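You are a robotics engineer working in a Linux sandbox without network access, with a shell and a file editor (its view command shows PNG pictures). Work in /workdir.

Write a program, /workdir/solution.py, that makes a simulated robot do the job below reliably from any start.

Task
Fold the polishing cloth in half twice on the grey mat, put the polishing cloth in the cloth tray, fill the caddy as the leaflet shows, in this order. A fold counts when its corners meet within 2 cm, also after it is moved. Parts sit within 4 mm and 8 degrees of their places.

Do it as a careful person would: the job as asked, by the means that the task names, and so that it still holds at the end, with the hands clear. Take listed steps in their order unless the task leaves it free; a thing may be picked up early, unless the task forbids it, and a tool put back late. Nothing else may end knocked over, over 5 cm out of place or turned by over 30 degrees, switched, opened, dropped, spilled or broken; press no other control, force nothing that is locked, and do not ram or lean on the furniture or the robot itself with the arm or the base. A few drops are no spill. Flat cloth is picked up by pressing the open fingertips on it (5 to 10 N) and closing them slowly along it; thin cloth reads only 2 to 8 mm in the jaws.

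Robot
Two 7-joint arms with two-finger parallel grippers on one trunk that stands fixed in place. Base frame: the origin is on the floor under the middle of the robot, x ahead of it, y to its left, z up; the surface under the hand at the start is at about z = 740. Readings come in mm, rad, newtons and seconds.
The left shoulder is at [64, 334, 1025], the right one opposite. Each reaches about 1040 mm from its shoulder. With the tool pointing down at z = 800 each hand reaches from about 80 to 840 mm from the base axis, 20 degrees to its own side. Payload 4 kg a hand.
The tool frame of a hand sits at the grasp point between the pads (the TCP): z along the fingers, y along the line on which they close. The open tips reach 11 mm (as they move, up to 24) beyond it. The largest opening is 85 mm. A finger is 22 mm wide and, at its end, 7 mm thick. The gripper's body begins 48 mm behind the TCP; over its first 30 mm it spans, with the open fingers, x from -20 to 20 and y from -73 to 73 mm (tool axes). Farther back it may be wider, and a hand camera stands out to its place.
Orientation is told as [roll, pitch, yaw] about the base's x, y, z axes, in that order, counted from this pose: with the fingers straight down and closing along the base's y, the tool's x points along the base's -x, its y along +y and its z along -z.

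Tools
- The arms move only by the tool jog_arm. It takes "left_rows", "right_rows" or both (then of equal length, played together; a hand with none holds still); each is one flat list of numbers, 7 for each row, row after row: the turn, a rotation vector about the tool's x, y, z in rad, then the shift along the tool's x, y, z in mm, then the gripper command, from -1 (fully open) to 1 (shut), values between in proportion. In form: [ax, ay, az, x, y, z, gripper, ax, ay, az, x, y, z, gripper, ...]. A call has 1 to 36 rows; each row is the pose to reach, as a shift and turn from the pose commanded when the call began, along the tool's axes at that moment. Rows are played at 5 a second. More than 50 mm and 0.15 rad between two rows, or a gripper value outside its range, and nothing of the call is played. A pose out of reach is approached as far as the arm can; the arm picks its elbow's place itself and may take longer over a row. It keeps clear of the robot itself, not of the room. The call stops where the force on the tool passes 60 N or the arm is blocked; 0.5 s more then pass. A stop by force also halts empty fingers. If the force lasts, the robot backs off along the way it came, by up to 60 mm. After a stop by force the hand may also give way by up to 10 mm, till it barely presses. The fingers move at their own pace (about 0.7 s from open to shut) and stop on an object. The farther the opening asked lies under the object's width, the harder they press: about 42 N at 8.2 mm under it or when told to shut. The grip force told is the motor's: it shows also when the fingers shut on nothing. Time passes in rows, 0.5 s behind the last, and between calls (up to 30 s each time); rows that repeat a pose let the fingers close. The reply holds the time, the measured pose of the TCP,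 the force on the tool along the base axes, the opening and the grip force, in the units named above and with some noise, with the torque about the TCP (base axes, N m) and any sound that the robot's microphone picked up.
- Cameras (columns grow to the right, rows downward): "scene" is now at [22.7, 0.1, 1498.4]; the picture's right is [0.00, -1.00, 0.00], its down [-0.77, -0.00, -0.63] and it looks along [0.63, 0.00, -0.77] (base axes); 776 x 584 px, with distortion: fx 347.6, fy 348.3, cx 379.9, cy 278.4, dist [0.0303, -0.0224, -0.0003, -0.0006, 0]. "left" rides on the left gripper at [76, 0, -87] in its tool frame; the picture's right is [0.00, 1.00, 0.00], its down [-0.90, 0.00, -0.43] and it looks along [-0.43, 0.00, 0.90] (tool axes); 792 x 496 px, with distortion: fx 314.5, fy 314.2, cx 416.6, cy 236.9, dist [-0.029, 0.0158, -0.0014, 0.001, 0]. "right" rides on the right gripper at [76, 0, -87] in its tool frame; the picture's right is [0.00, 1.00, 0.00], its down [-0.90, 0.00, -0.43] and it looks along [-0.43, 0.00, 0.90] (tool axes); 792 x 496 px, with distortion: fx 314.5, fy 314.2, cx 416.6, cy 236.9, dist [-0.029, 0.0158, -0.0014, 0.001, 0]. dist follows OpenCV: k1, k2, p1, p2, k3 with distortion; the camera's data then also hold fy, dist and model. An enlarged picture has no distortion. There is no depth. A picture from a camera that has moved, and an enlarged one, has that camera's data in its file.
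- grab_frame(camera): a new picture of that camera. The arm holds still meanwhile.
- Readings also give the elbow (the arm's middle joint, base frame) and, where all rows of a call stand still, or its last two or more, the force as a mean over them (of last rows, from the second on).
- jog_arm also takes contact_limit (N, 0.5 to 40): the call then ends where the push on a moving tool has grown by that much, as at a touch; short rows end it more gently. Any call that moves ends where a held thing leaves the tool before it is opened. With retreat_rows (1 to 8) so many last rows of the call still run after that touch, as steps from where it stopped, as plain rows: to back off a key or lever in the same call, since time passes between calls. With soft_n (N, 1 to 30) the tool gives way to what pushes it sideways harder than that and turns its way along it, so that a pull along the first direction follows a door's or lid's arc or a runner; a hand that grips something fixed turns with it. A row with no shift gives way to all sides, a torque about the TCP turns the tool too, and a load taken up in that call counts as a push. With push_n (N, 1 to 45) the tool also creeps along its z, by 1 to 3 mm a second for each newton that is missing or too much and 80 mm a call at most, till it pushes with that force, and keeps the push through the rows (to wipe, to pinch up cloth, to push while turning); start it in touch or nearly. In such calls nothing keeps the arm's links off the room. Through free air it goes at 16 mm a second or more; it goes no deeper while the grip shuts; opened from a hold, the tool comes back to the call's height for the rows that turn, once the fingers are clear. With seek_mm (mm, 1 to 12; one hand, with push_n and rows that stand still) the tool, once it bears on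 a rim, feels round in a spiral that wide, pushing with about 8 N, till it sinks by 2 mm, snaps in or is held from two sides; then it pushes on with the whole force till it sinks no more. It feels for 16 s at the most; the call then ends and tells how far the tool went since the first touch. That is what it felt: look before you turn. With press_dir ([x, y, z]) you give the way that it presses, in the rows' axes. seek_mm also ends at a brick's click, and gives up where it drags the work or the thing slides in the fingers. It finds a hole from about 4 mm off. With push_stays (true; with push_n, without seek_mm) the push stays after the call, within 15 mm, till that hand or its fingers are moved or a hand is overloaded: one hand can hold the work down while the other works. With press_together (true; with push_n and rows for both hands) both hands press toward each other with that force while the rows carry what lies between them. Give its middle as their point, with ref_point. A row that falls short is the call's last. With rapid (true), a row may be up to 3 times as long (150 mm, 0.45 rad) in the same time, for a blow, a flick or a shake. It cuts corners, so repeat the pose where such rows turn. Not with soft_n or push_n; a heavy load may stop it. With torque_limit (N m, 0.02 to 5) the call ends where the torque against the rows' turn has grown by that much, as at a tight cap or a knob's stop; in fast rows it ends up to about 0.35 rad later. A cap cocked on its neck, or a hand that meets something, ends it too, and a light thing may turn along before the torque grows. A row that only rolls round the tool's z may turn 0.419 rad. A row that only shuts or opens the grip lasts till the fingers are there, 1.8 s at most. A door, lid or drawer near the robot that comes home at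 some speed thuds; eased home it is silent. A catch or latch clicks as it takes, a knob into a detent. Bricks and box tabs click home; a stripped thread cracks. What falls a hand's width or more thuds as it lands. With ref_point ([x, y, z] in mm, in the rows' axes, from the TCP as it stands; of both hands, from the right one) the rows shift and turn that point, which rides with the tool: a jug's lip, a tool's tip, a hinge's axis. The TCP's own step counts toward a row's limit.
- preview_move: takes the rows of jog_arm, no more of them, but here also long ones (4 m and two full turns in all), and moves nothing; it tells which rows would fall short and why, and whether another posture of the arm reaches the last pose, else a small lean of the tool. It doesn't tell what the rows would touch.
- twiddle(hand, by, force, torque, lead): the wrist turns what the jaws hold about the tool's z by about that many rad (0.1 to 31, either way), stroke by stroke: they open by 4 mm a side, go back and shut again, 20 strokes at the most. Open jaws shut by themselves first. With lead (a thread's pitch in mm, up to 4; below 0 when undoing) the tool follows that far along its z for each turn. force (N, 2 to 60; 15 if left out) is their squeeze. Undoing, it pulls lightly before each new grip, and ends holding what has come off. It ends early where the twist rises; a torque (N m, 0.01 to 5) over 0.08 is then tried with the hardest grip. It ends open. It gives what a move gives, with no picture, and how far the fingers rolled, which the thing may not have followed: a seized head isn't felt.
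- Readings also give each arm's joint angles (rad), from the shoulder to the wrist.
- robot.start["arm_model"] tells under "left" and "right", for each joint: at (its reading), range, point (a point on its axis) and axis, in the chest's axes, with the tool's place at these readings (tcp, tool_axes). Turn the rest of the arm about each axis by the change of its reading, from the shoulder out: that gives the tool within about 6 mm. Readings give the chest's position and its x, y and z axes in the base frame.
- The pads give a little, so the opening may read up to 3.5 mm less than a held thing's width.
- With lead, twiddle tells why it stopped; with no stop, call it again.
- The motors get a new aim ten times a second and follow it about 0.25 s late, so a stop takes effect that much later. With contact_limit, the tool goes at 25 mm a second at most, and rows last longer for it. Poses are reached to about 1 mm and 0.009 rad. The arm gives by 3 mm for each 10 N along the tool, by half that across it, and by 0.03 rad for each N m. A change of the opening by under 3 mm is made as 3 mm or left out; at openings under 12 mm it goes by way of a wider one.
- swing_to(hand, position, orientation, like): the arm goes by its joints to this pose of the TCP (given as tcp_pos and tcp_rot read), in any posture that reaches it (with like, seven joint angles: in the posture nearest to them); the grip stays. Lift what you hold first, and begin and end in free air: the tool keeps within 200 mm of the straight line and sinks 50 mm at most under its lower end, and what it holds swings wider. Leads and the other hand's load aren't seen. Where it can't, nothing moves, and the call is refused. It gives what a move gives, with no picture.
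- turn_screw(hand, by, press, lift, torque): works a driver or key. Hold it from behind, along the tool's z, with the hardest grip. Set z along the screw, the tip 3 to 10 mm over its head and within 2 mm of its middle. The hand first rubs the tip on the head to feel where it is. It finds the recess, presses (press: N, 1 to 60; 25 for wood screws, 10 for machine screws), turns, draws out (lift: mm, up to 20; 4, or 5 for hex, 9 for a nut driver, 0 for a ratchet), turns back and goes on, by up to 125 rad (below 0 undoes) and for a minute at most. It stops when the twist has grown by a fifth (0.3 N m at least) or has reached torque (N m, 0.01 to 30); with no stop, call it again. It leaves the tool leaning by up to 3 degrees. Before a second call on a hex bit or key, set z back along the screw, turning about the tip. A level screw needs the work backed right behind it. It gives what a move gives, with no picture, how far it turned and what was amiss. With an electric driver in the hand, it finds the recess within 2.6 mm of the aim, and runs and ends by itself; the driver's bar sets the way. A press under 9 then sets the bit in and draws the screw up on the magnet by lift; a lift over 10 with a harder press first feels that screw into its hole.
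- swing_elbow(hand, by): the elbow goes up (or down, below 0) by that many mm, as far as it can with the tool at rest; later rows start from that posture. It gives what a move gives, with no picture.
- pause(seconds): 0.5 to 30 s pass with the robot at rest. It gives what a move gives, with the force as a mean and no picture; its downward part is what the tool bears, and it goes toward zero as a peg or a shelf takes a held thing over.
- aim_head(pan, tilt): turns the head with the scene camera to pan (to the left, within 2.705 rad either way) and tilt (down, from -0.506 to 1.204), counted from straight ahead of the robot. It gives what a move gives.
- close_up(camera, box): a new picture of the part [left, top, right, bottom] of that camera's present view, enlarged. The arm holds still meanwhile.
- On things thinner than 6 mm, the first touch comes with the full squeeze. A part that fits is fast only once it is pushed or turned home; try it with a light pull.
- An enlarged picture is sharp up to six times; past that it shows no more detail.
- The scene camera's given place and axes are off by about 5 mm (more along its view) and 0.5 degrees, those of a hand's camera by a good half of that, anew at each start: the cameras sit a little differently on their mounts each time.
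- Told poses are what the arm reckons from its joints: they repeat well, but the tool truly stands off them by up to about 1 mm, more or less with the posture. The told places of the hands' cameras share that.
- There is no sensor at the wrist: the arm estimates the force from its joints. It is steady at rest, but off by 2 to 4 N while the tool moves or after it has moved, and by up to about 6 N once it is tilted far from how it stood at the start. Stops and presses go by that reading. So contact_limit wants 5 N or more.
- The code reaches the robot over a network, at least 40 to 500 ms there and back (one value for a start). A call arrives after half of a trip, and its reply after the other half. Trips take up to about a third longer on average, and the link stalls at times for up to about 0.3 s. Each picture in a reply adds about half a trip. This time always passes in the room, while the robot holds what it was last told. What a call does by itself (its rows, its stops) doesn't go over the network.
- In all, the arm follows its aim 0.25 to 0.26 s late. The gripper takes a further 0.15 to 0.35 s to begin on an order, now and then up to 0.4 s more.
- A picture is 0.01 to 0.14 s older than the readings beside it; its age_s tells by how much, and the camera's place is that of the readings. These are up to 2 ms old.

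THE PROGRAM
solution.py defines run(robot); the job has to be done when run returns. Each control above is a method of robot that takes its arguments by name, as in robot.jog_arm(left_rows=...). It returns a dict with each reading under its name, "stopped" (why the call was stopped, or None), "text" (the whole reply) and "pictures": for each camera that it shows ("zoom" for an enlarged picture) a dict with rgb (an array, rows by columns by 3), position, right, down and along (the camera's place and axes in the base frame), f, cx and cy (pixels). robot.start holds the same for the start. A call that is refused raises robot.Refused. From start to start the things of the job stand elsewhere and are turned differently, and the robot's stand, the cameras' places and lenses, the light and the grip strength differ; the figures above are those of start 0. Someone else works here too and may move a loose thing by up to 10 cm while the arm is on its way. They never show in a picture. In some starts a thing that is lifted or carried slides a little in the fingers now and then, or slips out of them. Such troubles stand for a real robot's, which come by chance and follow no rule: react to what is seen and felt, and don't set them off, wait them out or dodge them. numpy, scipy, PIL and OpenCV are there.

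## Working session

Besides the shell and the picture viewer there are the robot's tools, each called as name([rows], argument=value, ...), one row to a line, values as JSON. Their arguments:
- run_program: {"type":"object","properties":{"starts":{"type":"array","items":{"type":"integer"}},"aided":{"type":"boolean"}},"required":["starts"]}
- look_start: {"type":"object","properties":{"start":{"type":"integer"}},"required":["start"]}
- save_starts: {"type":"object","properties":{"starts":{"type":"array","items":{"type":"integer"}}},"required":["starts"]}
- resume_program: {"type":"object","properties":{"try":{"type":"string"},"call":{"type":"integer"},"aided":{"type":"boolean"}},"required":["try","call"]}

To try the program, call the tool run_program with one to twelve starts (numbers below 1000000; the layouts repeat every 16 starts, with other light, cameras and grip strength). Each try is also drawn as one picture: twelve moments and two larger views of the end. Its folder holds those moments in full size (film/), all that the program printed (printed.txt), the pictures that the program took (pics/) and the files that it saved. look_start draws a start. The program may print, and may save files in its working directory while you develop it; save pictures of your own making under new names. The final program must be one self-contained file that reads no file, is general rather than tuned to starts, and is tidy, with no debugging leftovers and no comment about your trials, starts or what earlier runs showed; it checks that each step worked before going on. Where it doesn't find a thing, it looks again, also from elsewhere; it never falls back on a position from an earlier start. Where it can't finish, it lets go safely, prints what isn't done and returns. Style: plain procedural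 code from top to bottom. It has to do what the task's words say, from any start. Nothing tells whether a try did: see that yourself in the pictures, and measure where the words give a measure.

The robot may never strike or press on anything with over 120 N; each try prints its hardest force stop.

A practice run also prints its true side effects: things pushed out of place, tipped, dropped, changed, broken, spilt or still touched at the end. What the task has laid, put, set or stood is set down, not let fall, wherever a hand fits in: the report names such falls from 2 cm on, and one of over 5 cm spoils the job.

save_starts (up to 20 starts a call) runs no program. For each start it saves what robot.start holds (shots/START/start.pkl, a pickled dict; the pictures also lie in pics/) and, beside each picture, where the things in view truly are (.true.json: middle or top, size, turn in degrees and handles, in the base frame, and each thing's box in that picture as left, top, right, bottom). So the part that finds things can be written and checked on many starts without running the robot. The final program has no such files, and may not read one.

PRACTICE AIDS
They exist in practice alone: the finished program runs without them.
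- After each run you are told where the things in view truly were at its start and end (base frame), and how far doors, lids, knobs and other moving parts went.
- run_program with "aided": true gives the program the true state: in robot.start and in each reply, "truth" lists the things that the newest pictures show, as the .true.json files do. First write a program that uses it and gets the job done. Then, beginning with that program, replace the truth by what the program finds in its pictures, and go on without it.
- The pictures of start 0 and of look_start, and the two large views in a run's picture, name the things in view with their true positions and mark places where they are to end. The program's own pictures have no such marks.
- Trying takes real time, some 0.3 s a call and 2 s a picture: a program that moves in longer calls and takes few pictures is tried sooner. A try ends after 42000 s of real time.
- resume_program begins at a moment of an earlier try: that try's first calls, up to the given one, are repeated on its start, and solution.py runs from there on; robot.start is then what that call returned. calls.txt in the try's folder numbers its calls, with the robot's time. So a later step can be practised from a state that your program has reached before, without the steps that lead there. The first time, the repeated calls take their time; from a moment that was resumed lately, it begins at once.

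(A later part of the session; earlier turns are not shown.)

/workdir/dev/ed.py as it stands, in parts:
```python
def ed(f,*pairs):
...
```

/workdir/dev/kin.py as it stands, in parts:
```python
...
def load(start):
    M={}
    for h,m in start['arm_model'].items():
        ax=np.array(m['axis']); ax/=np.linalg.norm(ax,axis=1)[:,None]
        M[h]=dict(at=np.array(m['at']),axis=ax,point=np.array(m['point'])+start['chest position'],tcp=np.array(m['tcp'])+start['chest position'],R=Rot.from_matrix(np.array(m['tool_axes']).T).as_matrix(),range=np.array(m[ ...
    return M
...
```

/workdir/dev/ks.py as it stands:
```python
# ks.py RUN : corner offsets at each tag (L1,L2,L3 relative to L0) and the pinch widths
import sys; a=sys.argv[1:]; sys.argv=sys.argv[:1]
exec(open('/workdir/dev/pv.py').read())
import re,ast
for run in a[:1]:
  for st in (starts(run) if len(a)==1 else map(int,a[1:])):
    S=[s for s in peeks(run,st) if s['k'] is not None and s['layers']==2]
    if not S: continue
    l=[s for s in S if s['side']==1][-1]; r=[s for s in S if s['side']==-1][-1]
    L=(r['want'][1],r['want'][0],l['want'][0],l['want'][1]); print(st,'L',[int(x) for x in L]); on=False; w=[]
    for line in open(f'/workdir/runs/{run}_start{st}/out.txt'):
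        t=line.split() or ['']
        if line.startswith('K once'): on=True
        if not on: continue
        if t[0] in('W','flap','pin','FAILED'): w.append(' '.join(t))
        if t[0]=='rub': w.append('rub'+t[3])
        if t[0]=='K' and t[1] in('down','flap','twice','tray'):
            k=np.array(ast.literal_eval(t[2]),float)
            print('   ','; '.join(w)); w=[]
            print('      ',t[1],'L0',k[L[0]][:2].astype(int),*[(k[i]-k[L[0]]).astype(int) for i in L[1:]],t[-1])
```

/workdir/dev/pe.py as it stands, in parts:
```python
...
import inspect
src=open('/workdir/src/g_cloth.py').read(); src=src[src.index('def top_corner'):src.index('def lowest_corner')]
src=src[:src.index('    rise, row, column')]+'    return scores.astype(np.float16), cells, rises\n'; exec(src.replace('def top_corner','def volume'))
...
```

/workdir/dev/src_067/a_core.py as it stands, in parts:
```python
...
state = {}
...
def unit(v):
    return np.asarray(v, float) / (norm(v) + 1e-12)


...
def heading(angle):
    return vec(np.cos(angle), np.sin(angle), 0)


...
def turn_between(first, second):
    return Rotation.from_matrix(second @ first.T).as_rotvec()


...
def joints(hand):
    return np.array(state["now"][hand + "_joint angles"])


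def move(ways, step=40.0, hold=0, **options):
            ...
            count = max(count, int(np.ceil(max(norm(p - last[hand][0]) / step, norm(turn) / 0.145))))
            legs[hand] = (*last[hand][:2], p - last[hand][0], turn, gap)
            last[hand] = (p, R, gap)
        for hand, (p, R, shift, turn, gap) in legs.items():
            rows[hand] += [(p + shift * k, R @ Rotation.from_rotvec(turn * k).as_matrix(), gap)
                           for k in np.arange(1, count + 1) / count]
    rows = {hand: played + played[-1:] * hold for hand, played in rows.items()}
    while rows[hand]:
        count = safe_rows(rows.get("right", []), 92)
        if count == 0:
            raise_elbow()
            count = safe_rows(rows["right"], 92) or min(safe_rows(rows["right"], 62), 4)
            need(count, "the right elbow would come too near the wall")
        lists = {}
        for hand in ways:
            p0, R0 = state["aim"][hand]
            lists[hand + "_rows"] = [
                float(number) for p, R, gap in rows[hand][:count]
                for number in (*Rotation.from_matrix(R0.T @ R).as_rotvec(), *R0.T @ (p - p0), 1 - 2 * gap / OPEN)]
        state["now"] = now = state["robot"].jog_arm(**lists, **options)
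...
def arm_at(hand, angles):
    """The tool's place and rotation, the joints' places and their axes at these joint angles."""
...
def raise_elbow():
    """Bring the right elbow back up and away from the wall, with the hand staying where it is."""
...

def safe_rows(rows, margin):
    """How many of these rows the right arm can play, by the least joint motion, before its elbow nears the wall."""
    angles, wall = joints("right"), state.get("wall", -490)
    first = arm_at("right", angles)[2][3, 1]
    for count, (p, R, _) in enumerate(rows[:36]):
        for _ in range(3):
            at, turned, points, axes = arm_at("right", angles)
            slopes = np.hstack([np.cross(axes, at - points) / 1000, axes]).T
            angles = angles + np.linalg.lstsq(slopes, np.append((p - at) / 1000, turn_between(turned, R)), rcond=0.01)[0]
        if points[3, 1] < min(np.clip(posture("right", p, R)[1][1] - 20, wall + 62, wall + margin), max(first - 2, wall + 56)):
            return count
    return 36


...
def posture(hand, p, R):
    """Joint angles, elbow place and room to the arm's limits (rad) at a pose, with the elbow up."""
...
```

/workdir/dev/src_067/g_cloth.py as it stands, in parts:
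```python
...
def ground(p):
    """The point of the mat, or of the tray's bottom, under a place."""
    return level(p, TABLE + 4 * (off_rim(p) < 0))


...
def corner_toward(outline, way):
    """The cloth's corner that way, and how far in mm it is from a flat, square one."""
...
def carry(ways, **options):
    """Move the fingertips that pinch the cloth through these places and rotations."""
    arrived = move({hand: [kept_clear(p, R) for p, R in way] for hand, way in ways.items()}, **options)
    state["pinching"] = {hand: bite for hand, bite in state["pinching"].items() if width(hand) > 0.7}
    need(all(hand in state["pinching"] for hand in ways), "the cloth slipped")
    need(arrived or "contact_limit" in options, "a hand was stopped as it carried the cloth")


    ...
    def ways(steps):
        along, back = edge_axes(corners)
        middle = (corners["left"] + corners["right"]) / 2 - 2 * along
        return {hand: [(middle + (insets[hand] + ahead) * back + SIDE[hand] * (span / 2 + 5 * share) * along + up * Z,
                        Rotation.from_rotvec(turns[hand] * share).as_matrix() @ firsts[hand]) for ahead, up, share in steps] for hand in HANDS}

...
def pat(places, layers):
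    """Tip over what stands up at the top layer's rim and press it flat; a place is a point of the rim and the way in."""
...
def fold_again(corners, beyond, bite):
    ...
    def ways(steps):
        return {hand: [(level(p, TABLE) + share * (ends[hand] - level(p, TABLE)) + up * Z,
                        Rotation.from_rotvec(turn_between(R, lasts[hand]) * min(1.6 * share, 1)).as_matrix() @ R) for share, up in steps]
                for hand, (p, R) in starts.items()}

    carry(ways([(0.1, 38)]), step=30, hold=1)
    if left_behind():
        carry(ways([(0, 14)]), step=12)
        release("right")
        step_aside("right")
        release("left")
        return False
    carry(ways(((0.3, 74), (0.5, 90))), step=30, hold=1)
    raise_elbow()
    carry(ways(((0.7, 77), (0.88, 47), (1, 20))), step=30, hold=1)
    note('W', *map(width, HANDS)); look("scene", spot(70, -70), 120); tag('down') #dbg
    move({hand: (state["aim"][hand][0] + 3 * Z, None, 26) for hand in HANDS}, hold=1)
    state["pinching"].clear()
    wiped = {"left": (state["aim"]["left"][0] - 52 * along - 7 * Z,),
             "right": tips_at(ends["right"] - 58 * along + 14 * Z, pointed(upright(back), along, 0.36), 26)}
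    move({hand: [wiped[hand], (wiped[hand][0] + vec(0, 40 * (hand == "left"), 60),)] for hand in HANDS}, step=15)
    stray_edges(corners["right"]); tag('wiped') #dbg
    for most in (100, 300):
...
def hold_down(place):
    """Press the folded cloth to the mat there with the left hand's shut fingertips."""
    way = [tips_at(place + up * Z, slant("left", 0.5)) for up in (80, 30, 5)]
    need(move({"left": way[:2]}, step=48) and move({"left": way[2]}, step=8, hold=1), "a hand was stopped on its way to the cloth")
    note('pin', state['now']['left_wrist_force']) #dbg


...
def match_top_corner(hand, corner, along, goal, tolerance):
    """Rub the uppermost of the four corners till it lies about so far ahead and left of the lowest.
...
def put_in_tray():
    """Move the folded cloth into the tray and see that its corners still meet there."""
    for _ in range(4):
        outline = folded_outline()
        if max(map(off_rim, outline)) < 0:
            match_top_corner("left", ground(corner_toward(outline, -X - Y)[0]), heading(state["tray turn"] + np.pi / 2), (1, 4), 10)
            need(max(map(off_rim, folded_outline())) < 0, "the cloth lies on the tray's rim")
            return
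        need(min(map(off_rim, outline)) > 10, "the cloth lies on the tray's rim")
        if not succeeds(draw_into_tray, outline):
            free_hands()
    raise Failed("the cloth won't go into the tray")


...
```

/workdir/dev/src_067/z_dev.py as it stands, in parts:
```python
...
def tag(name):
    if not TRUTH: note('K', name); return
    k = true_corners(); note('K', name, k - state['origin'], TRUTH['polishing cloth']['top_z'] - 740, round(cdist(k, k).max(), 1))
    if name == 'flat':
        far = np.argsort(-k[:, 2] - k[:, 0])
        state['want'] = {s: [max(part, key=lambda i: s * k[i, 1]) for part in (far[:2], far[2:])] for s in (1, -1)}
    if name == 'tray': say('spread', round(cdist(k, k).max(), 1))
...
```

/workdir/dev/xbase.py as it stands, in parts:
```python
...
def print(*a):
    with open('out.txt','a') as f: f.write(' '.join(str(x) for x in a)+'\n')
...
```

```bash
cd /workdir; cat > /tmp/e.py <<'E'
exec(open('/workdir/dev/ed.py').read())
ed('a_core.py',
'count = safe_rows(rows.get("right", []), 92)', 'count = safe_rows(rows.get("right", []), 92, 0.38)',
'count = safe_rows(rows["right"], 92) or min(safe_rows(rows["right"], 62), 4)', 'count = safe_rows(rows["right"], 92, 0.3) or min(safe_rows(rows["right"], 62, 0), 3)',
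'def safe_rows(rows, margin):\n    """How many of these rows the right arm can play, by the least joint motion, before its elbow nears the wall."""',
'def safe_rows(rows, margin, bend):\n    """How many of these rows the right arm can play, by the least joint motion, before its elbow nears the wall.\n\n    A strayed elbow can only be raised while the wrist is bent, so the rows also end where less than that bend is left.\n    """',
'''        if points[3, 1] < min(np.clip(posture("right", p, R)[1][1] - 20, wall + 62, wall + margin), max(first - 2, wall + 56)):
            return count
''', '''        elbow, best = points[3, 1], posture("right", p, R)[1][1]
        if elbow < min(np.clip(best - 20, wall + 62, wall + margin), max(first - 2, wall + 56)) or (elbow < best - 40 and 0 < angles[5] < bend):
            return count
''')
ed('g_cloth.py', 'for up in (80, 30, 5)]', 'for up in (80, 30, 3)]')
E
python3 /tmp/e.py; grep -v '^#\|^go\|^truth\|^F \|^seated\|^part\|^caddy' runs/067_start1408/out.txt | sed -n '/^origin/,$p' | cut -c1-200 | head -90
```

```text
origin [451,-22,740] 396.42
W 1 4.40
W 1 6.80
edge [74,105,0] [2,-79,0] [9,5,59]
tip right [4,-82,0] [0.86,0.51,0] 4.75
W 1 2.80
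taut 247.35 361.23 [1.3, -3.8, -0.3] [-1.5, 4.4, -0.1]
edge [24,44,0] [255,-184,0] [1,29,5]
tip left [24,44,0] [0.99,-0.13,0] 0.96
W 1 1.60
LOST the cloth slipped ['left']
W 1 8.00
taut 262.33 312.61 [0.9, -4.7, -0.2] [-1.9, 3.1, -0.4]
edge [46,-8,0] [121,-127,0] [2,28,87]
tip left [46,-10,0] [0.98,-0.21,0] 2.39
W 1 2.80
taut 218.96 286.65 [-0.2, -4.6, -0.8] [-2.0, 3.5, 1.1]
edge [79,10,0] [180,-170,0] [1,10,54]
tip right [77,8,0] [0.95,-0.31,0] 0.91
W 1 2.00
taut 202.44 257.52 [-1.4, -3.3, -0.4] [-1.9, 0.4, 0.3]
edge [49,147,0] [9,-145,0] [5,17,10]
edge [49,147,0] [9,-145,0] [5,17,10]
edge [49,146,0] [9,-145,0] [5,15,11]
W 1 2.40 3.20
taut 248.25 309.25 [-0.6, -3.2, -1.2] [-2.1, 1.1, 0.2]
edge [-9,100,0] [4,-198,0] [22,5,8]
edge [-9,100,0] [4,-198,0] [22,5,8]
edge [-10,99,0] [3,-199,0] [22,4,8]
edge [-11,98,0] [4,-200,0] [22,4,8]
edge [-11,98,0] [4,-200,0] [22,4,8]
edge [-12,97,0] [4,-200,0] [22,4,9]
W 1 3.20 2.40
taut 254.70 278.64 [-1.8, -4.9, 0.9] [-2.0, 2.2, 0.1]
edge [15,196,0] [5,-109,0] [1,15,5]
edge [15,196,0] [5,-109,0] [1,15,5]
edge [15,196,0] [5,-109,0] [1,15,5]
W 1 1.60 3.20
taut 266.13 302.22 [0.3, -3.3, -1.3] [-2.3, 3.0, -1.2]
edge [-0,98,0] [7,-203,0] [23,2,7]
edge [-0,98,0] [7,-203,0] [23,2,7]
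edge [-2,98,0] [7,-204,0] [24,2,6]
edge [-3,98,0] [5,-203,0] [24,3,7]
edge [-3,98,0] [5,-203,0] [24,3,7]
edge [-5,96,0] [5,-203,0] [24,3,8]
W 1 2.80 2.40
taut 257.33 288.49 [-1.7, -5.1, -1.7] [-1.6, 2.6, 0.3]
edge [20,200,0] [5,-101,0] [1,17,7]
edge [20,200,0] [5,-101,0] [1,17,7]
edge [21,200,0] [3,-104,0] [1,14,5]
edge [20,160,0] [3,-144,0] [1,15,5]
edge [20,160,0] [3,-144,0] [1,15,5]
K flat [[262,-176,53],[-0,-140,6],[21,162,7],[259,103,79]] 79.00 417.70
moved left [-6,10,0] 32
moved right [29,12,0] 32
P l 2 [14,169,6] [23,181] err [-7,-15,-15] [8,9] mem [-0.58,-2.26] rel [[-30,-283,0],[13,-308,0],[0,0,0],[7,12,20]] [3, 2] 321
P r 2 [-7,-108,7] [27,-138] err [9,3,6] [-0.58,-1.76] mem [4.42,3.74] rel [[-43,25,0],[0,0,0],[-13,308,0],[-6,320,20]] [0, 1] 321
errors [11,8,0] [36,-31,0]
rub left [126,153,0] [15,1,-0] right [102,-79,0] [44,3,-0]
rub right [51,-79,0] [2,-35,-0]
P l 2 [16,140,7] [23,140] err [12,-0,-12] [16,-26] mem [16,15] rel [[28,-324,-2],[32,-314,-2],[0,0,0],[-3,-26,16]] [3, 2] 325
P r 2 [35,-158,4] [35,-138] err [0.42,-0.51,3] [-4,10] mem [-12,10] rel [[-4,-10,0],[0,0,0],[-32,314,2],[-35,288,18]] [0, 1] 325
errors [10,-5,0] [2,20,0]
rub left [127,125,0] [12,1,-0] right [143,-130,0] [4.35,0.26,-0]
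rub left [52,117,0] [-1,9,0]
P l 2 [6,166,6] [23,140] err [-5,17,-14] [15,-26] mem [15,-26] rel [[26,-316,-1],[31,-313,-2],[0,0,0],[4,-18,17]] [3, 2] 317
P r 2 [33,-151,7] [35,-138] err [-0.33,-1.26,5] [-4,9] mem [-4,9] rel [[-5,-3,1],[0,0,0],[-31,313,2],[-27,295,19]] [0, 1] 317
errors [19,-30,0] [4,13,0]
rub left [118,150,0] [22,1,-0] right [142,-123,0] [6.06,0.36,-0]
rub right [62,-124,0] [1,-11,-0]
P l 2 [16,165,6] [23,140] err [-11,20,-18] [7,-27] mem [7,-27] rel [[20,-322,0],[21,-315,-2],[0,0,0],[11,-22,21]] [3, 2] 323
P r 2 [36,-156,7] [36,-138] err [-0.08,-1.01,4] [-1,10] mem [-2,10] rel [[-1,-7,2],[0,0,0],[-21,315,2],[-10,293,23]] [0, 1] 323
errors [9,-30,0] [2,17,0]
K once [[36,-155,3],[37,-148,1],[16,167,3],[27,145,24]] 24.00 322.60
depth 144.54 -2.00
W 2 6.80
K left [[36,-153,4],[37,-147,1],[32,168,3],[36,151,15]] 34.00 321.00
corner [5,27,0]
W 2 9.60
behind 0.00 [[-52,-253,-34],[-50,-249,-38],[-37,28,0],[-31,-2,32]]
W 2.40 3.60
K down [[35,-151,5],[37,-147,1],[46,-60,37],[65,-102,44]] 48.00 97.10
flap 1
K flap [[35,-151,7],[37,-147,1],[29,-115,30],[59,-120,4]] 30.00 43.90
K wiped [[35,-151,7],[37,-147,1],[29,-115,30],[59,-120,4]] 30.00 43.90
pin [-2.1, -2.6, 8.4]
flap 226
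K flap [[33,-148,5],[35,-144,1],[23,-88,10],[57,-111,4]] 27.00 61.00
pin [-1.6, -0.9, 2.8]
Traceback (most recent call last):
```

```bash
cd /workdir; grep '^P \|^error\|^rub\|^moved\|^K once\|^K flat' runs/067_start1420/out.txt | cut -c1-210; cat dev/pv.py | head -40
```

```text
K flat [[-13,-154,1],[-9,146,1],[263,144,52],[263,-152,53]] 65.00 409.40
moved left [4,1,0] 32
moved right [-2,1,0] 32
P l 2 [-12,139,7] [-12,154] err [-13,1,4] [-2.18,1.75] mem [3.32,-1.25] rel [[-8,-306,0],[0,0,0],[10,-14,2],[-4,-320,0]] [2, 1] 320
P r 2 [-16,-170,7] [-16,-153] err [-2.18,-2.5,6] [1.82,0.75] mem [1.32,0.75] rel [[0,0,0],[8,306,0],[18,292,2],[4,-14,0]] [3, 0] 320
errors [2,9,0] [2,16,0]
rub left [15,113,0] [1,15,0]
P l 2 [-2,151,7] [-11,161] err [-3.18,0.25,2] [-2.68,0.75] mem [-3.18,-6.25] rel [[-10,-311,0],[0,0,0],[10,-9,4],[-13,-315,0]] [2, 1] 315
P r 2 [-23,-157,7] [-16,-153] err [-1.43,-2.25,6] [2.82,-2.25] mem [2.82,-2.25] rel [[0,0,0],[10,311,0],[20,302,4],[-3,-4,0]] [3, 0] 315
errors [-8,4,0] [9,3,0]
rub right [88,-139,0] [12,-0,0]
rub left [23,125,0] [-8,5,0]
P l 2 [-1,150,7] [-12,161] err [2.07,-0,2] [-2.18,0.25] mem [-1.68,-0.25] rel [[-6,-313,0],[0,0,0],[6,-11,4],[-3,-319,0]] [2, 1] 319
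P r 2 [-16,-157,7] [-16,-153] err [-3.43,1.25,6] [-0.18,-1.25] mem [-0.18,-1.25] rel [[0,0,0],[6,313,0],[12,302,4],[3,-6,0]] [3, 0] 319
errors [-8,6,0] [2.34,2.55,0]
rub left [23,124,0] [-8,5,0]
P l 2 [-11,152,7] [-12,163] err [0.32,-0.5,3] [-3.18,0.75] mem [-2.18,-0.75] rel [[-6,-313,0],[0,0,0],[-2,-10,3],[-3,-318,0]] [2, 1] 318
P r 2 [-14,-156,7] [-14,-153] err [-2.18,0.25,6] [0.82,-2.25] mem [-0.18,-2.25] rel [[0,0,0],[6,313,0],[4,303,3],[3,-5,0]] [3, 0] 318
errors [0.45,6.06,0] [2.09,1.55,0]
K once [[-15,-151,1],[-9,162,1],[-11,152,4],[-12,-156,1]] 18.00 318.00
P r 4 [-18,-176,13] [-14,-153] err [-0.68,-0.25,-1] [1.82,-5.25] mem [1.82,-5.25] rel [[0,0,0],[-1,-28,13],[-18,-18,6],[0,-5,0]] [1, 0] 31
error [-1,17,0]
rub right [0,-59,0] [0,17,0]
P r 4 [-25,-162,13] [-14,-153] err [0.57,-1.25,-1] [1.82,-5.25] mem [1.82,-5.25] rel [[0,0,0],[-9,-13,13],[-20,-14,5],[0,-6,0]] [1, 0] 25
error [6.21,3.03,0]
P l 4 [76,264,16] [60,269] err [0.07,-3.5,-2] [-22,1] mem [-19,4] rel [[0,0,0],[-7,-1,13],[-22,1,6],[-2,-2,1]] [1, 0] 23
error [-14,9,0]
rub left [93,381,4] [-0,9,0]
rub left [97,292,4] [-13,-0,0]
P l 4 [67,269,17] [59,269] err [3.07,-3.5,0] [-23,-0] mem [-21,-0] rel [[0,0,0],[-18,3,12],[-22,0,5],[-2,-3,1]] [1, 0] 23
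error [-5.27,4.26,0]
# pv.py RUN ST:N,ST:N.. | all  [filter expr] : peek pictures with truth (dots) and estimates (crosses)
exec(open('/workdir/dev/dl.py').read())
import pickle
def peeks(run,st):
    out=[]; L={e['n']:e for e in load(run,st) if 'pic' in e}
    try: f=open(f'/workdir/runs/{run}_start{st}/peeks.pkl','rb')
    except FileNotFoundError: return []
    while True:
        try: s=pickle.load(f)
        except EOFError: break
        P=[L[n] for n in sorted(L) if n<=s['n'] and L[n]['kw'].get('camera')==s['hand']][-2:]
        s.update(st=st,run=run,pics=[(g['pic'],g['fix'][s['hand']]) for g in P]); out.append(s)
    return out
def views_of(s): return [develop(corrected(view_of(dict(p,rgb=cv2.imdecode(p['rgb'],1))),f)) for p,f in s['pics']]
def draw(s,v,r=45):
    im=bgr(v).copy(); px=lambda p: tuple(int(x) for x in project(v,p))
    for i,k in enumerate(s['k']): cv2.circle(im,px(k),4,(0,0,255) if i==s['want'][0] else (255,0,0) if i==s['want'][1] else (0,160,0),-1)
    cv2.drawMarker(im,px(s['top']),(0,0,255),1,18,2); cv2.drawMarker(im,px(s['low']),(255,0,0),1,18,2)
    return im[:,100:692]
if __name__=='__main__' and len(sys.argv)>2:
    run=sys.argv[1]; S=[]
    if sys.argv[2]=='all': S=[s for st in starts(run) for s in peeks(run,st) if eval(sys.argv[3])]
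    else:
        for a in sys.argv[2].split(','):
            st,n=a.split(':'); S+=[s for s in peeks(run,int(st)) if s['n']==int(n.rstrip('lr')) and (n[-1].isdigit() or s['hand'][0]==n[-1])]
    show([draw(s,v) for s in S for v in views_of(s)],cols=4,scale=0.62,lab=[f"{s['st']}:{s['n']}{s['hand'][0]}" for s in S for _ in (0,1)])
```

```bash
cd /workdir; cat > /tmp/e.py <<'E'
exec(open('/workdir/dev/ed.py').read())
ed('g_cloth.py',
'''            match_top_corner("left", ground(corner_toward(outline, -X - Y)[0]), heading(state["tray turn"] + np.pi / 2), (1, 4), 10)
''','''            corner, left = ground(corner_toward(outline, -X - Y)[0]), heading(state["tray turn"] + np.pi / 2)
            tag('drawn') #dbg
            pat({"left": (corner, unit(left + np.cross(left, Z)))}, 4)
            match_top_corner("left", corner, left, (1, 4), 10)
''')
E
python3 /tmp/e.py; echo "LIMIT = 125 * 60" > dev/k2.py; dev/build.sh dev/k2.py; python3 dev/undef.py; sed -i "s/('down','flap','twice','tray')/('down','flap','twice','drawn','tray')/" dev/ks.py
cat > /tmp/s.py <<'E'
import sys; sys.argv=sys.argv[:1]
exec(open('/workdir/dev/dl.py').read())
import pickle
for st in (1410,1414,1415,1416,1421):
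    Ls=load('067',st); n=[e['n'] for e in Ls if 'left_behind' in e['who']][0]
    e0=[e for e in Ls if e['n']==n-1][0]; e1=[e for e in Ls if e['n']==n+1][0]
    state.update(pickle.loads(e1['state'])); state['now']=e0['r']; p0,R0=e1['aim']['right']
    rows=[(p0+R0@r[3:6],R0@Rotation.from_rotvec(r[:3]).as_matrix(),0) for r in np.reshape(e1['kw']['right_rows'],(-1,7))]
    print(st,len(rows),safe_rows(rows,92,0.38),safe_rows(rows,92,0),state['wall'])
E
python3 /tmp/s.py
```

```text
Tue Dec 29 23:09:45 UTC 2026
unused {'sys', 'snap', 'run', 'LOG', 'variant', 'LIMIT'}
longest 260 lines 2012
1410 7 36 36 -488.6011474637391
1414 5 3 36 -488.85595106148685
1415 5 3 36 -487.9660911711449
1416 7 3 36 -538.2115592424694
1421 7 36 36 -586.1301850161319
```

```bash
cd /workdir; cat >> /tmp/s.py <<'E'
    if st in (1410,1414):
        angles=joints('right')
        for p,R,_ in rows:
            for _ in range(3):
                at, turned, points, axes = arm_at("right", angles)
                slopes = np.hstack([np.cross(axes, at - points) / 1000, axes]).T
                angles = angles + np.linalg.lstsq(slopes, np.append((p - at) / 1000, turn_between(turned, R)), rcond=0.01)[0]
            print('   ',np.round(angles,2),np.round(points[3]),np.round(posture('right',p,R)[1]),np.round(posture('right',p,R)[0][5],2))
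        print('  got',e1['r']['right_joint angles'],e1['r']['right_elbow'])
E
python3 /tmp/s.py | head -20
```

```text
1410 7 36 36 -488.6011474637391
    [ 1.02  0.74  0.5   1.72 -0.65  0.62 -0.37] [ 214.  -91. 1335.] [ 266. -156. 1347.] 0.52
    [ 0.88  0.65  0.37  1.83 -0.76  0.52 -0.19] [ 229. -136. 1357.] [ 262. -183. 1363.] 0.42
    [ 0.69  0.59  0.2   1.93 -0.9   0.44  0.04] [ 245. -185. 1374.] [ 260. -209. 1375.] 0.37
    [ 0.44  0.57 -0.02  2.02 -1.11  0.38  0.35] [ 268. -238. 1379.] [ 265. -231. 1379.] 0.38
    [ 0.19  0.59 -0.22  2.09 -1.33  0.36  0.69] [ 289. -291. 1375.] [ 274. -252. 1378.] 0.47
    [-0.01  0.63 -0.34  2.15 -1.51  0.41  0.98] [ 305. -337. 1367.] [ 288. -273. 1374.] 0.6
    [-0.01  0.63 -0.34  2.15 -1.51  0.41  0.98] [ 305. -337. 1367.] [ 288. -273. 1374.] 0.6
  got [-0.291, 0.752, -0.763, 2.14, -1.213, 0.126, 0.75] [330.1, -418.0, 1334.8]
1414 5 3 36 -488.85595106148685
    [ 0.82  0.69  0.1   1.74 -0.23  0.52 -0.61] [ 247. -139. 1350.] [ 255. -149. 1350.] 0.51
    [ 0.64  0.63 -0.04  1.83 -0.31  0.42 -0.46] [ 263. -186. 1364.] [ 255. -177. 1364.] 0.43
    [ 0.42  0.61 -0.23  1.92 -0.4   0.35 -0.29] [ 281. -239. 1371.] [ 256. -203. 1374.] 0.41
    [ 0.16  0.64 -0.45  1.99 -0.49  0.27 -0.1 ] [ 305. -296. 1365.] [ 265. -224. 1377.] 0.45
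    [-0.09  0.71 -0.66  2.04 -0.53  0.21  0.06] [ 328. -360. 1348.] [ 277. -245. 1375.] 0.54
  got [-0.089, 0.703, -0.665, 2.044, -0.506, 0.208, 0.037] [328.0, -361.1, 1348.1]
1415 5 3 36 -487.9660911711449
1416 7 3 36 -538.2115592424694
1421 7 36 36 -586.1301850161319
```

```bash
cd /workdir; cp dev/src_067/a_core.py src/a_core.py; cat > /tmp/e.py <<'E'
exec(open('/workdir/dev/ed.py').read())
ed('g_cloth.py',
'''    carry(ways(((0.3, 74), (0.5, 90))), step=30, hold=1)
    raise_elbow()
''','''    for step in ((0.29, 73), (0.36, 81), (0.43, 87), (0.5, 90), (0.59, 87)):
        carry(ways([step]), step=30, hold=1)
        raise_elbow()
''')
E
python3 /tmp/e.py; dev/build.sh dev/k2.py; python3 dev/undef.py; diff -r src dev/src_067 | head -40; cp -r src dev/src_068
```

```text
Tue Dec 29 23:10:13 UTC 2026
unused {'snap', 'variant', 'sys', 'run', 'LOG', 'LIMIT'}
longest 260 lines 2009
diff -r src/g_cloth.py dev/src_067/g_cloth.py
661,663c661,662
<     for step in ((0.29, 73), (0.36, 81), (0.43, 87), (0.5, 90), (0.59, 87)):
<         carry(ways([step]), step=30, hold=1)
<         raise_elbow()
---
>     carry(ways(((0.3, 74), (0.5, 90))), step=30, hold=1)
>     raise_elbow()
681c680
<     way = [tips_at(place + up * Z, slant("left", 0.5)) for up in (80, 30, 3)]
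---
>     way = [tips_at(place + up * Z, slant("left", 0.5)) for up in (80, 30, 5)]
769,772c768
<             corner, left = ground(corner_toward(outline, -X - Y)[0]), heading(state["tray turn"] + np.pi / 2)
<             tag('drawn') #dbg
<             pat({"left": (corner, unit(left + np.cross(left, Z)))}, 4)
<             match_top_corner("left", corner, left, (1, 4), 10)
---
>             match_top_corner("left", ground(corner_toward(outline, -X - Y)[0]), heading(state["tray turn"] + np.pi / 2), (1, 4), 10)
```

run_program(starts=[1424,1425,1426,1427,1428,1430,1431,1433,1434,1436,1438,1439], aided=true)

```text
start 1424: the program ran to its end; ended at 558 s after 277 calls; force stops 0; side effects: none; picture: runs/068_start1424/film.png
truly, at the start (base frame, mm): polishing cloth middle [626.0, -17.0, 757.0], its own corners [[721.0, -24.0, 747.0], [672.0, -97.0, 741.0], [537.0, -4.0, 741.0], [664.0, 80.0, 741.0]], 26% lying open; grey mat top [748.0, -35.0, 740.0], turned -90.0 degrees; tray top [618.0, 300.0, 744.0], turned -90.0 degrees; four-hole caddy middle [623.0, -223.0, 754.0], turned 147.0 degrees; cleaner bottle middle [901.0, -445.0, 796.0], turned 73.0 degrees; dust blower middle [618.0, -462.0, 804.0], turned 132.0 degrees; swab tube middle [542.0, -399.0, 782.0], turned 159.0 degrees; lens brush middle [465.0, -322.0, 748.0], turned 77.0 degrees
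truly, at the end (base frame, mm): polishing cloth middle [614.0, 306.0, 748.0], its own corners [[549.0, 226.0, 749.0], [547.0, 230.0, 748.0], [545.0, 226.0, 745.0], [545.0, 228.0, 759.0]], 25% lying open; grey mat top [748.0, -35.0, 740.0], turned -90.0 degrees; tray top [618.0, 300.0, 744.0], turned -90.0 degrees; four-hole caddy middle [622.0, -224.0, 754.0], turned 147.0 degrees; cleaner bottle middle [581.0, -288.0, 801.0], turned 72.0 degrees; dust blower middle [613.0, -240.0, 809.0], turned 131.0 degrees; swab tube middle [642.0, -191.0, 787.0], turned -156.0 degrees; lens brush middle [666.0, -154.0, 808.0], turned -75.0 degrees; cloth tray middle [618.0, 300.0, 751.0], turned -90.0 degrees
spread 14.1
The cloth lies folded twice in the tray and the caddy is filled.

start 1425: the program ran to its end; ended at 607 s after 339 calls; force stops 0; side effects: none; picture: runs/068_start1425/film.png
truly, at the start (base frame, mm): polishing cloth middle [484.0, -39.0, 759.0], its own corners [[577.0, -45.0, 747.0], [541.0, -118.0, 747.0], [396.0, -44.0, 741.0], [453.0, 78.0, 741.0]], 27% lying open; grey mat top [648.0, -35.0, 740.0], turned -90.0 degrees; tray top [518.0, 300.0, 744.0], turned -90.0 degrees; four-hole caddy middle [572.0, -216.0, 754.0], turned -157.0 degrees; cleaner bottle middle [709.0, -330.0, 796.0], turned 71.0 degrees; dust blower middle [333.0, -321.0, 804.0], turned 40.0 degrees; swab tube middle [501.0, -363.0, 782.0], turned 31.0 degrees; lens brush middle [415.0, -286.0, 748.0], turned 94.0 degrees; cloth tray middle [518.0, 300.0, 751.0], turned -90.0 degrees
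truly, at the end (base frame, mm): polishing cloth middle [513.0, 282.0, 748.0], its own corners [[443.0, 206.0, 753.0], [443.0, 203.0, 751.0], [443.0, 205.0, 745.0], [444.0, 213.0, 758.0]], 27% lying open; grey mat top [648.0, -35.0, 740.0], turned -90.0 degrees; tray top [518.0, 300.0, 744.0], turned -90.0 degrees; four-hole caddy middle [576.0, -215.0, 754.0], turned -157.0 degrees; cleaner bottle middle [607.0, -285.0, 801.0], turned 71.0 degrees; dust blower middle [584.0, -233.0, 809.0], turned 130.0 degrees; swab tube middle [562.0, -181.0, 787.0], turned -29.0 degrees; lens brush middle [543.0, -138.0, 808.0], turned -75.0 degrees; cloth tray middle [518.0, 300.0, 751.0], turned -90.0 degrees; scrap tray middle [588.0, 530.0, 754.0], turned -90.0 degrees
spread 15.3
The cloth lies folded twice in the tray and the caddy is filled.

start 1426: the program ran to its end; ended at 967 s after 498 calls; force stops 0; side effects: none; picture: runs/068_start1426/film.png
truly, at the start (base frame, mm): polishing cloth middle [443.0, 14.0, 758.0], its own corners [[539.0, 14.0, 746.0], [496.0, -63.0, 741.0], [356.0, 20.0, 741.0], [477.0, 101.0, 745.0]], 26% lying open; grey mat top [648.0, -35.0, 740.0], turned -90.0 degrees; tray top [518.0, 300.0, 744.0], turned -90.0 degrees; four-hole caddy middle [623.0, -372.0, 754.0], turned -38.0 degrees; cleaner bottle middle [471.0, -281.0, 796.0], turned 3.0 degrees; dust blower middle [493.0, -416.0, 804.0], turned 100.0 degrees; swab tube middle [567.0, -108.0, 782.0], turned -90.0 degrees; lens brush middle [423.0, -219.0, 748.0], turned 91.0 degrees; cloth tray middle [518.0, 300.0, 751.0], turned -90.0 degrees
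truly, at the end (base frame, mm): polishing cloth middle [515.0, 305.0, 748.0], its own corners [[442.0, 228.0, 753.0], [439.0, 237.0, 751.0], [440.0, 234.0, 745.0], [443.0, 227.0, 754.0]], 27% lying open; grey mat top [648.0, -35.0, 740.0], turned -90.0 degrees; tray top [518.0, 300.0, 744.0], turned -90.0 degrees; four-hole caddy middle [625.0, -372.0, 754.0], turned -38.0 degrees; cleaner bottle middle [672.0, -311.0, 801.0], turned 3.0 degrees; dust blower middle [636.0, -358.0, 809.0], turned -8.0 degrees; swab tube middle [602.0, -402.0, 787.0], turned -37.0 degrees; lens brush middle [573.0, -439.0, 808.0], turned -17.0 degrees; cloth tray middle [518.0, 300.0, 751.0], turned -90.0 degrees; scrap tray middle [588.0, 530.0, 754.0], turned -90.0 degrees
spread 11.8
The cloth lies folded twice in the tray and the caddy is filled.

start 1427: the program ran to its end; ended at 770 s after 378 calls; force stops 0; side effects: none; picture: runs/068_start1427/film.png
truly, at the start (base frame, mm): polishing cloth middle [644.0, -39.0, 760.0], its own corners [[731.0, -46.0, 746.0], [662.0, -112.0, 741.0], [558.0, -4.0, 741.0], [709.0, 45.0, 743.0]], 24% lying open; grey mat top [748.0, -35.0, 740.0], turned -90.0 degrees; tray top [618.0, 300.0, 744.0], turned -90.0 degrees; four-hole caddy middle [679.0, -294.0, 754.0], turned -92.0 degrees; cleaner bottle middle [596.0, -136.0, 796.0], turned -25.0 degrees; dust blower middle [868.0, -440.0, 804.0], turned 87.0 degrees; swab tube middle [712.0, -376.0, 782.0], turned -160.0 degrees; lens brush middle [493.0, -279.0, 748.0], turned 68.0 degrees; cloth tray middle [618.0, 300.0, 751.0], turned -90.0 degrees
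truly, at the end (base frame, mm): polishing cloth middle [615.0, 307.0, 749.0], its own corners [[558.0, 218.0, 751.0], [535.0, 243.0, 752.0], [539.0, 234.0, 745.0], [548.0, 233.0, 756.0]], 27% lying open; grey mat top [748.0, -35.0, 740.0], turned -90.0 degrees; tray top [618.0, 300.0, 744.0], turned -90.0 degrees; four-hole caddy middle [679.0, -293.0, 754.0], turned -93.0 degrees; cleaner bottle middle [756.0, -296.0, 801.0], turned -26.0 degrees; dust blower middle [697.0, -292.0, 809.0], turned 132.0 degrees; swab tube middle [641.0, -291.0, 787.0], turned -147.0 degrees; lens brush middle [594.0, -289.0, 808.0], turned -120.0 degrees; cloth tray middle [618.0, 300.0, 751.0], turned -90.0 degrees
spread 34.0
The cloth lies folded twice in the tray and the caddy is filled.

start 1428: the program ran to its end; ended at 735 s after 350 calls; force stops 0; side effects: none; picture: runs/068_start1428/film.png
truly, at the start (base frame, mm): polishing cloth middle [616.0, -192.0, 761.0], its own corners [[698.0, -164.0, 752.0], [664.0, -240.0, 741.0], [502.0, -212.0, 741.0], [618.0, -86.0, 741.0]], 24% lying open; grey mat top [798.0, -135.0, 740.0], turned -90.0 degrees; tray top [668.0, 200.0, 744.0], turned -90.0 degrees; four-hole caddy middle [624.0, -450.0, 754.0], turned 1.0 degrees; cleaner bottle middle [797.0, -432.0, 796.0], turned -145.0 degrees; dust blower middle [705.0, -439.0, 804.0], turned -94.0 degrees; swab tube middle [510.0, -555.0, 782.0], turned -35.0 degrees; lens brush middle [530.0, -341.0, 748.0], turned 62.0 degrees; cloth tray middle [668.0, 200.0, 751.0], turned -90.0 degrees
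truly, at the end (base frame, mm): polishing cloth middle [668.0, 210.0, 749.0], its own corners [[598.0, 135.0, 756.0], [590.0, 142.0, 750.0], [594.0, 141.0, 750.0], [619.0, 120.0, 745.0]], 27% lying open; grey mat top [798.0, -135.0, 740.0], turned -90.0 degrees; tray top [668.0, 200.0, 744.0], turned -90.0 degrees; four-hole caddy middle [624.0, -450.0, 754.0], turned 1.0 degrees; cleaner bottle middle [622.0, -374.0, 801.0], turned -100.0 degrees; dust blower middle [623.0, -433.0, 809.0], turned -124.0 degrees; swab tube middle [624.0, -488.0, 787.0], turned -18.0 degrees; lens brush middle [626.0, -535.0, 808.0], turned -75.0 degrees
spread 36.7
The cloth lies folded twice in the tray and the caddy is filled.

start 1430: the program ran to its end; ended at 686 s after 354 calls; force stops 0; side effects: none; picture: runs/068_start1430/film.png
truly, at the start (base frame, mm): polishing cloth middle [527.0, -50.0, 759.0], its own corners [[617.0, -13.0, 744.0], [589.0, -94.0, 741.0], [423.0, -75.0, 741.0], [511.0, 58.0, 742.0]], 27% lying open; grey mat top [648.0, -35.0, 740.0], turned -90.0 degrees; tray top [518.0, 300.0, 744.0], turned -90.0 degrees; four-hole caddy middle [543.0, -305.0, 754.0], turned -98.0 degrees; cleaner bottle middle [731.0, -424.0, 796.0], turned 19.0 degrees; dust blower middle [376.0, -82.0, 804.0], turned -70.0 degrees; swab tube middle [631.0, -100.0, 782.0], turned -140.0 degrees; lens brush middle [364.0, -304.0, 748.0], turned 113.0 degrees; cloth tray middle [518.0, 300.0, 751.0], turned -90.0 degrees
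truly, at the end (base frame, mm): polishing cloth middle [519.0, 295.0, 749.0], its own corners [[446.0, 223.0, 745.0], [442.0, 225.0, 745.0], [450.0, 208.0, 752.0], [445.0, 226.0, 752.0]], 26% lying open; grey mat top [648.0, -35.0, 740.0], turned -90.0 degrees; tray top [518.0, 300.0, 744.0], turned -90.0 degrees; four-hole caddy middle [544.0, -306.0, 754.0], turned -98.0 degrees; cleaner bottle middle [620.0, -316.0, 801.0], turned 18.0 degrees; dust blower middle [562.0, -307.0, 809.0], turned -70.0 degrees; swab tube middle [506.0, -300.0, 787.0], turned -140.0 degrees; lens brush middle [460.0, -294.0, 808.0], turned -75.0 degrees; cloth tray middle [518.0, 300.0, 751.0], turned -90.0 degrees; scrap tray middle [588.0, 530.0, 754.0], turned -90.0 degrees
spread 20.0
The cloth lies folded twice in the tray and the caddy is filled.

start 1431: the program ran to its end; ended at 713 s after 335 calls; force stops 0; side effects: none; picture: runs/068_start1431/film.png
truly, at the start (base frame, mm): polishing cloth middle [526.0, 1.0, 758.0], its own corners [[611.0, 1.0, 743.0], [557.0, -70.0, 742.0], [436.0, 12.0, 741.0], [528.0, 118.0, 741.0]], 24% lying open; grey mat top [648.0, -35.0, 740.0], turned -90.0 degrees; tray top [518.0, 300.0, 744.0], turned -90.0 degrees; four-hole caddy middle [581.0, -228.0, 754.0], turned 171.0 degrees; cleaner bottle middle [330.0, -181.0, 796.0], turned -71.0 degrees; dust blower middle [566.0, -425.0, 804.0], turned -157.0 degrees; swab tube middle [428.0, -218.0, 782.0], turned -147.0 degrees; lens brush middle [401.0, -381.0, 748.0], turned 116.0 degrees; cloth tray middle [518.0, 300.0, 751.0], turned -90.0 degrees
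truly, at the end (base frame, mm): polishing cloth middle [512.0, 304.0, 748.0], its own corners [[441.0, 231.0, 753.0], [434.0, 236.0, 753.0], [437.0, 230.0, 745.0], [437.0, 238.0, 758.0]], 27% lying open; grey mat top [648.0, -35.0, 740.0], turned -90.0 degrees; tray top [518.0, 300.0, 744.0], turned -90.0 degrees; four-hole caddy middle [480.0, -241.0, 754.0], turned 172.0 degrees; cleaner bottle middle [469.0, -317.0, 801.0], turned -70.0 degrees; dust blower middle [476.0, -259.0, 809.0], turned -172.0 degrees; swab tube middle [484.0, -202.0, 787.0], turned -72.0 degrees; lens brush middle [490.0, -158.0, 808.0], turned -75.0 degrees; cloth tray middle [518.0, 300.0, 751.0], turned -90.0 degrees; scrap tray middle [588.0, 530.0, 754.0], turned -90.0 degrees
spread 15.3
The cloth lies folded twice in the tray and the caddy is filled.

start 1433: the program ran to its end; ended at 764 s after 338 calls; force stops 0; side effects: none; picture: runs/068_start1433/film.png
truly, at the start (base frame, mm): polishing cloth middle [455.0, 22.0, 759.0], its own corners [[541.0, 63.0, 747.0], [518.0, -21.0, 741.0], [366.0, -10.0, 741.0], [432.0, 128.0, 745.0]], 27% lying open; grey mat top [648.0, -35.0, 740.0], turned -90.0 degrees; tray top [518.0, 300.0, 744.0], turned -90.0 degrees; four-hole caddy middle [509.0, -289.0, 754.0], turned 20.0 degrees; cleaner bottle middle [670.0, -252.0, 796.0], turned 63.0 degrees; dust blower middle [672.0, -358.0, 804.0], turned -29.0 degrees; swab tube middle [361.0, -166.0, 782.0], turned 105.0 degrees; lens brush middle [385.0, -339.0, 748.0], turned 96.0 degrees; caddy leaflet middle [835.0, -119.0, 873.0], turned -94.0 degrees; cloth tray middle [518.0, 300.0, 751.0], turned -90.0 degrees
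truly, at the end (base frame, mm): polishing cloth middle [519.0, 296.0, 748.0], its own corners [[450.0, 214.0, 756.0], [451.0, 217.0, 753.0], [450.0, 215.0, 746.0], [449.0, 227.0, 755.0]], 26% lying open; grey mat top [648.0, -35.0, 740.0], turned -90.0 degrees; tray top [518.0, 300.0, 744.0], turned -90.0 degrees; four-hole caddy middle [497.0, -202.0, 754.0], turned 20.0 degrees; cleaner bottle middle [471.0, -130.0, 801.0], turned 63.0 degrees; dust blower middle [490.0, -185.0, 809.0], turned 121.0 degrees; swab tube middle [510.0, -238.0, 787.0], turned 44.0 degrees; lens brush middle [526.0, -281.0, 808.0], turned -62.0 degrees; cloth tray middle [518.0, 300.0, 751.0], turned -90.0 degrees; scrap tray middle [588.0, 530.0, 754.0], turned -90.0 degrees
spread 15.0
The cloth lies folded twice in the tray and the caddy is filled.

start 1434: the program ran to its end; ended at 620 s after 329 calls; force stops 0; side effects: none; picture: runs/068_start1434/film.png
truly, at the start (base frame, mm): polishing cloth middle [512.0, 8.0, 758.0], its own corners [[602.0, 45.0, 748.0], [571.0, -37.0, 741.0], [412.0, -29.0, 741.0], [502.0, 107.0, 745.0]], 27% lying open; grey mat top [698.0, -35.0, 740.0], turned -90.0 degrees; tray top [568.0, 300.0, 744.0], turned -90.0 degrees; four-hole caddy middle [621.0, -320.0, 754.0], turned -100.0 degrees; cleaner bottle middle [534.0, -412.0, 796.0], turned 64.0 degrees; dust blower middle [741.0, -466.0, 804.0], turned -146.0 degrees; swab tube middle [559.0, -151.0, 782.0], turned 5.0 degrees; lens brush middle [467.0, -383.0, 748.0], turned 84.0 degrees; cloth tray middle [568.0, 300.0, 751.0], turned -90.0 degrees
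truly, at the end (base frame, mm): polishing cloth middle [569.0, 305.0, 748.0], its own corners [[503.0, 223.0, 752.0], [497.0, 231.0, 750.0], [497.0, 230.0, 745.0], [501.0, 226.0, 757.0]], 26% lying open; grey mat top [698.0, -35.0, 740.0], turned -90.0 degrees; tray top [568.0, 300.0, 744.0], turned -90.0 degrees; four-hole caddy middle [622.0, -319.0, 754.0], turned -100.0 degrees; cleaner bottle middle [697.0, -332.0, 801.0], turned 67.0 degrees; dust blower middle [639.0, -323.0, 809.0], turned -101.0 degrees; swab tube middle [585.0, -312.0, 787.0], turned 5.0 degrees; lens brush middle [540.0, -304.0, 808.0], turned 26.0 degrees; cloth tray middle [568.0, 300.0, 751.0], turned -90.0 degrees; scrap tray middle [638.0, 530.0, 754.0], turned -90.0 degrees
spread 13.3
The cloth lies folded twice in the tray and the caddy is filled.

start 1436: the program ran to its end; ended at 680 s after 343 calls; force stops 0; side effects: none; picture: runs/068_start1436/film.png
truly, at the start (base frame, mm): polishing cloth middle [531.0, -3.0, 763.0], its own corners [[602.0, 21.0, 757.0], [569.0, -65.0, 741.0], [445.0, 12.0, 741.0], [533.0, 108.0, 743.0]], 22% lying open; grey mat top [748.0, -35.0, 740.0], turned -90.0 degrees; tray top [618.0, 300.0, 744.0], turned -90.0 degrees; four-hole caddy middle [708.0, -204.0, 754.0], turned 126.0 degrees; cleaner bottle middle [813.0, -341.0, 796.0], turned -93.0 degrees; dust blower middle [644.0, -396.0, 804.0], turned -154.0 degrees; swab tube middle [471.0, -452.0, 782.0], turned -99.0 degrees; lens brush middle [529.0, -400.0, 748.0], turned 104.0 degrees; cloth tray middle [618.0, 300.0, 751.0], turned -90.0 degrees
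truly, at the end (base frame, mm): polishing cloth middle [611.0, 304.0, 750.0], its own corners [[532.0, 233.0, 755.0], [529.0, 228.0, 745.0], [525.0, 254.0, 745.0], [547.0, 234.0, 745.0]], 26% lying open; grey mat top [748.0, -35.0, 740.0], turned -90.0 degrees; tray top [618.0, 300.0, 744.0], turned -90.0 degrees; four-hole caddy middle [720.0, -224.0, 754.0], turned 126.0 degrees; cleaner bottle middle [660.0, -269.0, 801.0], turned -123.0 degrees; dust blower middle [707.0, -234.0, 809.0], turned 174.0 degrees; swab tube middle [751.0, -201.0, 787.0], turned 53.0 degrees; lens brush middle [788.0, -174.0, 808.0], turned -60.0 degrees; cloth tray middle [618.0, 300.0, 751.0], turned -90.0 degrees
spread 29.7
The cloth lies folded twice in the tray and the caddy is filled.

start 1438: the program ran to its end; ended at 618 s after 321 calls; force stops 0; side effects: none; picture: runs/068_start1438/film.png
truly, at the start (base frame, mm): polishing cloth middle [563.0, -33.0, 759.0], its own corners [[649.0, -15.0, 743.0], [618.0, -108.0, 742.0], [484.0, -33.0, 741.0], [527.0, 88.0, 741.0]], 28% lying open; grey mat top [698.0, -85.0, 740.0], turned -90.0 degrees; tray top [568.0, 250.0, 744.0], turned -90.0 degrees; four-hole caddy middle [666.0, -342.0, 754.0], turned 112.0 degrees; cleaner bottle middle [579.0, -507.0, 796.0], turned 113.0 degrees; dust blower middle [503.0, -362.0, 804.0], turned 32.0 degrees; swab tube middle [458.0, -501.0, 782.0], turned 83.0 degrees; lens brush middle [427.0, -301.0, 748.0], turned 107.0 degrees; cloth tray middle [568.0, 250.0, 751.0], turned -90.0 degrees
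truly, at the end (base frame, mm): polishing cloth middle [566.0, 251.0, 750.0], its own corners [[503.0, 187.0, 745.0], [501.0, 165.0, 751.0], [497.0, 179.0, 753.0], [506.0, 170.0, 745.0]], 26% lying open; grey mat top [698.0, -85.0, 740.0], turned -90.0 degrees; tray top [568.0, 250.0, 744.0], turned -90.0 degrees; four-hole caddy middle [666.0, -341.0, 754.0], turned 111.0 degrees; cleaner bottle middle [596.0, -368.0, 801.0], turned 113.0 degrees; dust blower middle [650.0, -347.0, 809.0], turned -32.0 degrees; swab tube middle [702.0, -327.0, 787.0], turned 38.0 degrees; lens brush middle [744.0, -311.0, 808.0], turned -167.0 degrees; cloth tray middle [568.0, 250.0, 751.0], turned -90.0 degrees; scrap tray middle [638.0, 480.0, 754.0], turned -90.0 degrees; new thumb stick middle [595.0, 662.0, 766.0], turned -90.0 degrees
spread 22.9
The cloth lies folded twice in the tray and the caddy is filled.

start 1439: the program ran to its end; ended at 928 s after 453 calls; force stops 0; side effects: none; picture: runs/068_start1439/film.png
truly, at the start (base frame, mm): polishing cloth middle [548.0, -62.0, 758.0], its own corners [[627.0, -19.0, 746.0], [628.0, -106.0, 741.0], [474.0, -89.0, 741.0], [516.0, 40.0, 743.0]], 24% lying open; grey mat top [698.0, -35.0, 740.0], turned -90.0 degrees; tray top [568.0, 300.0, 744.0], turned -90.0 degrees; four-hole caddy middle [602.0, -316.0, 754.0], turned -89.0 degrees; cleaner bottle middle [510.0, -247.0, 796.0], turned -87.0 degrees; dust blower middle [711.0, -158.0, 804.0], turned -52.0 degrees; swab tube middle [657.0, -406.0, 782.0], turned 143.0 degrees; lens brush middle [438.0, -262.0, 748.0], turned 96.0 degrees; cloth tray middle [568.0, 300.0, 751.0], turned -90.0 degrees; caddy leaflet middle [880.0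, -70.0, 873.0], turned -93.0 degrees
truly, at the end (base frame, mm): polishing cloth middle [567.0, 317.0, 748.0], its own corners [[501.0, 235.0, 756.0], [498.0, 241.0, 751.0], [491.0, 247.0, 745.0], [497.0, 245.0, 758.0]], 26% lying open; grey mat top [698.0, -35.0, 740.0], turned -90.0 degrees; tray top [568.0, 300.0, 744.0], turned -90.0 degrees; four-hole caddy middle [601.0, -315.0, 754.0], turned -89.0 degrees; cleaner bottle middle [678.0, -313.0, 801.0], turned -87.0 degrees; dust blower middle [630.0, -324.0, 793.0], turned -106.0 degrees; swab tube middle [564.0, -317.0, 787.0], turned 143.0 degrees; lens brush middle [518.0, -317.0, 808.0], turned -59.0 degrees; cloth tray middle [568.0, 300.0, 751.0], turned -90.0 degrees; scrap tray middle [638.0, 530.0, 754.0], turned -90.0 degrees
spread 19.1
The cloth lies folded twice in the tray and the caddy is filled.
```

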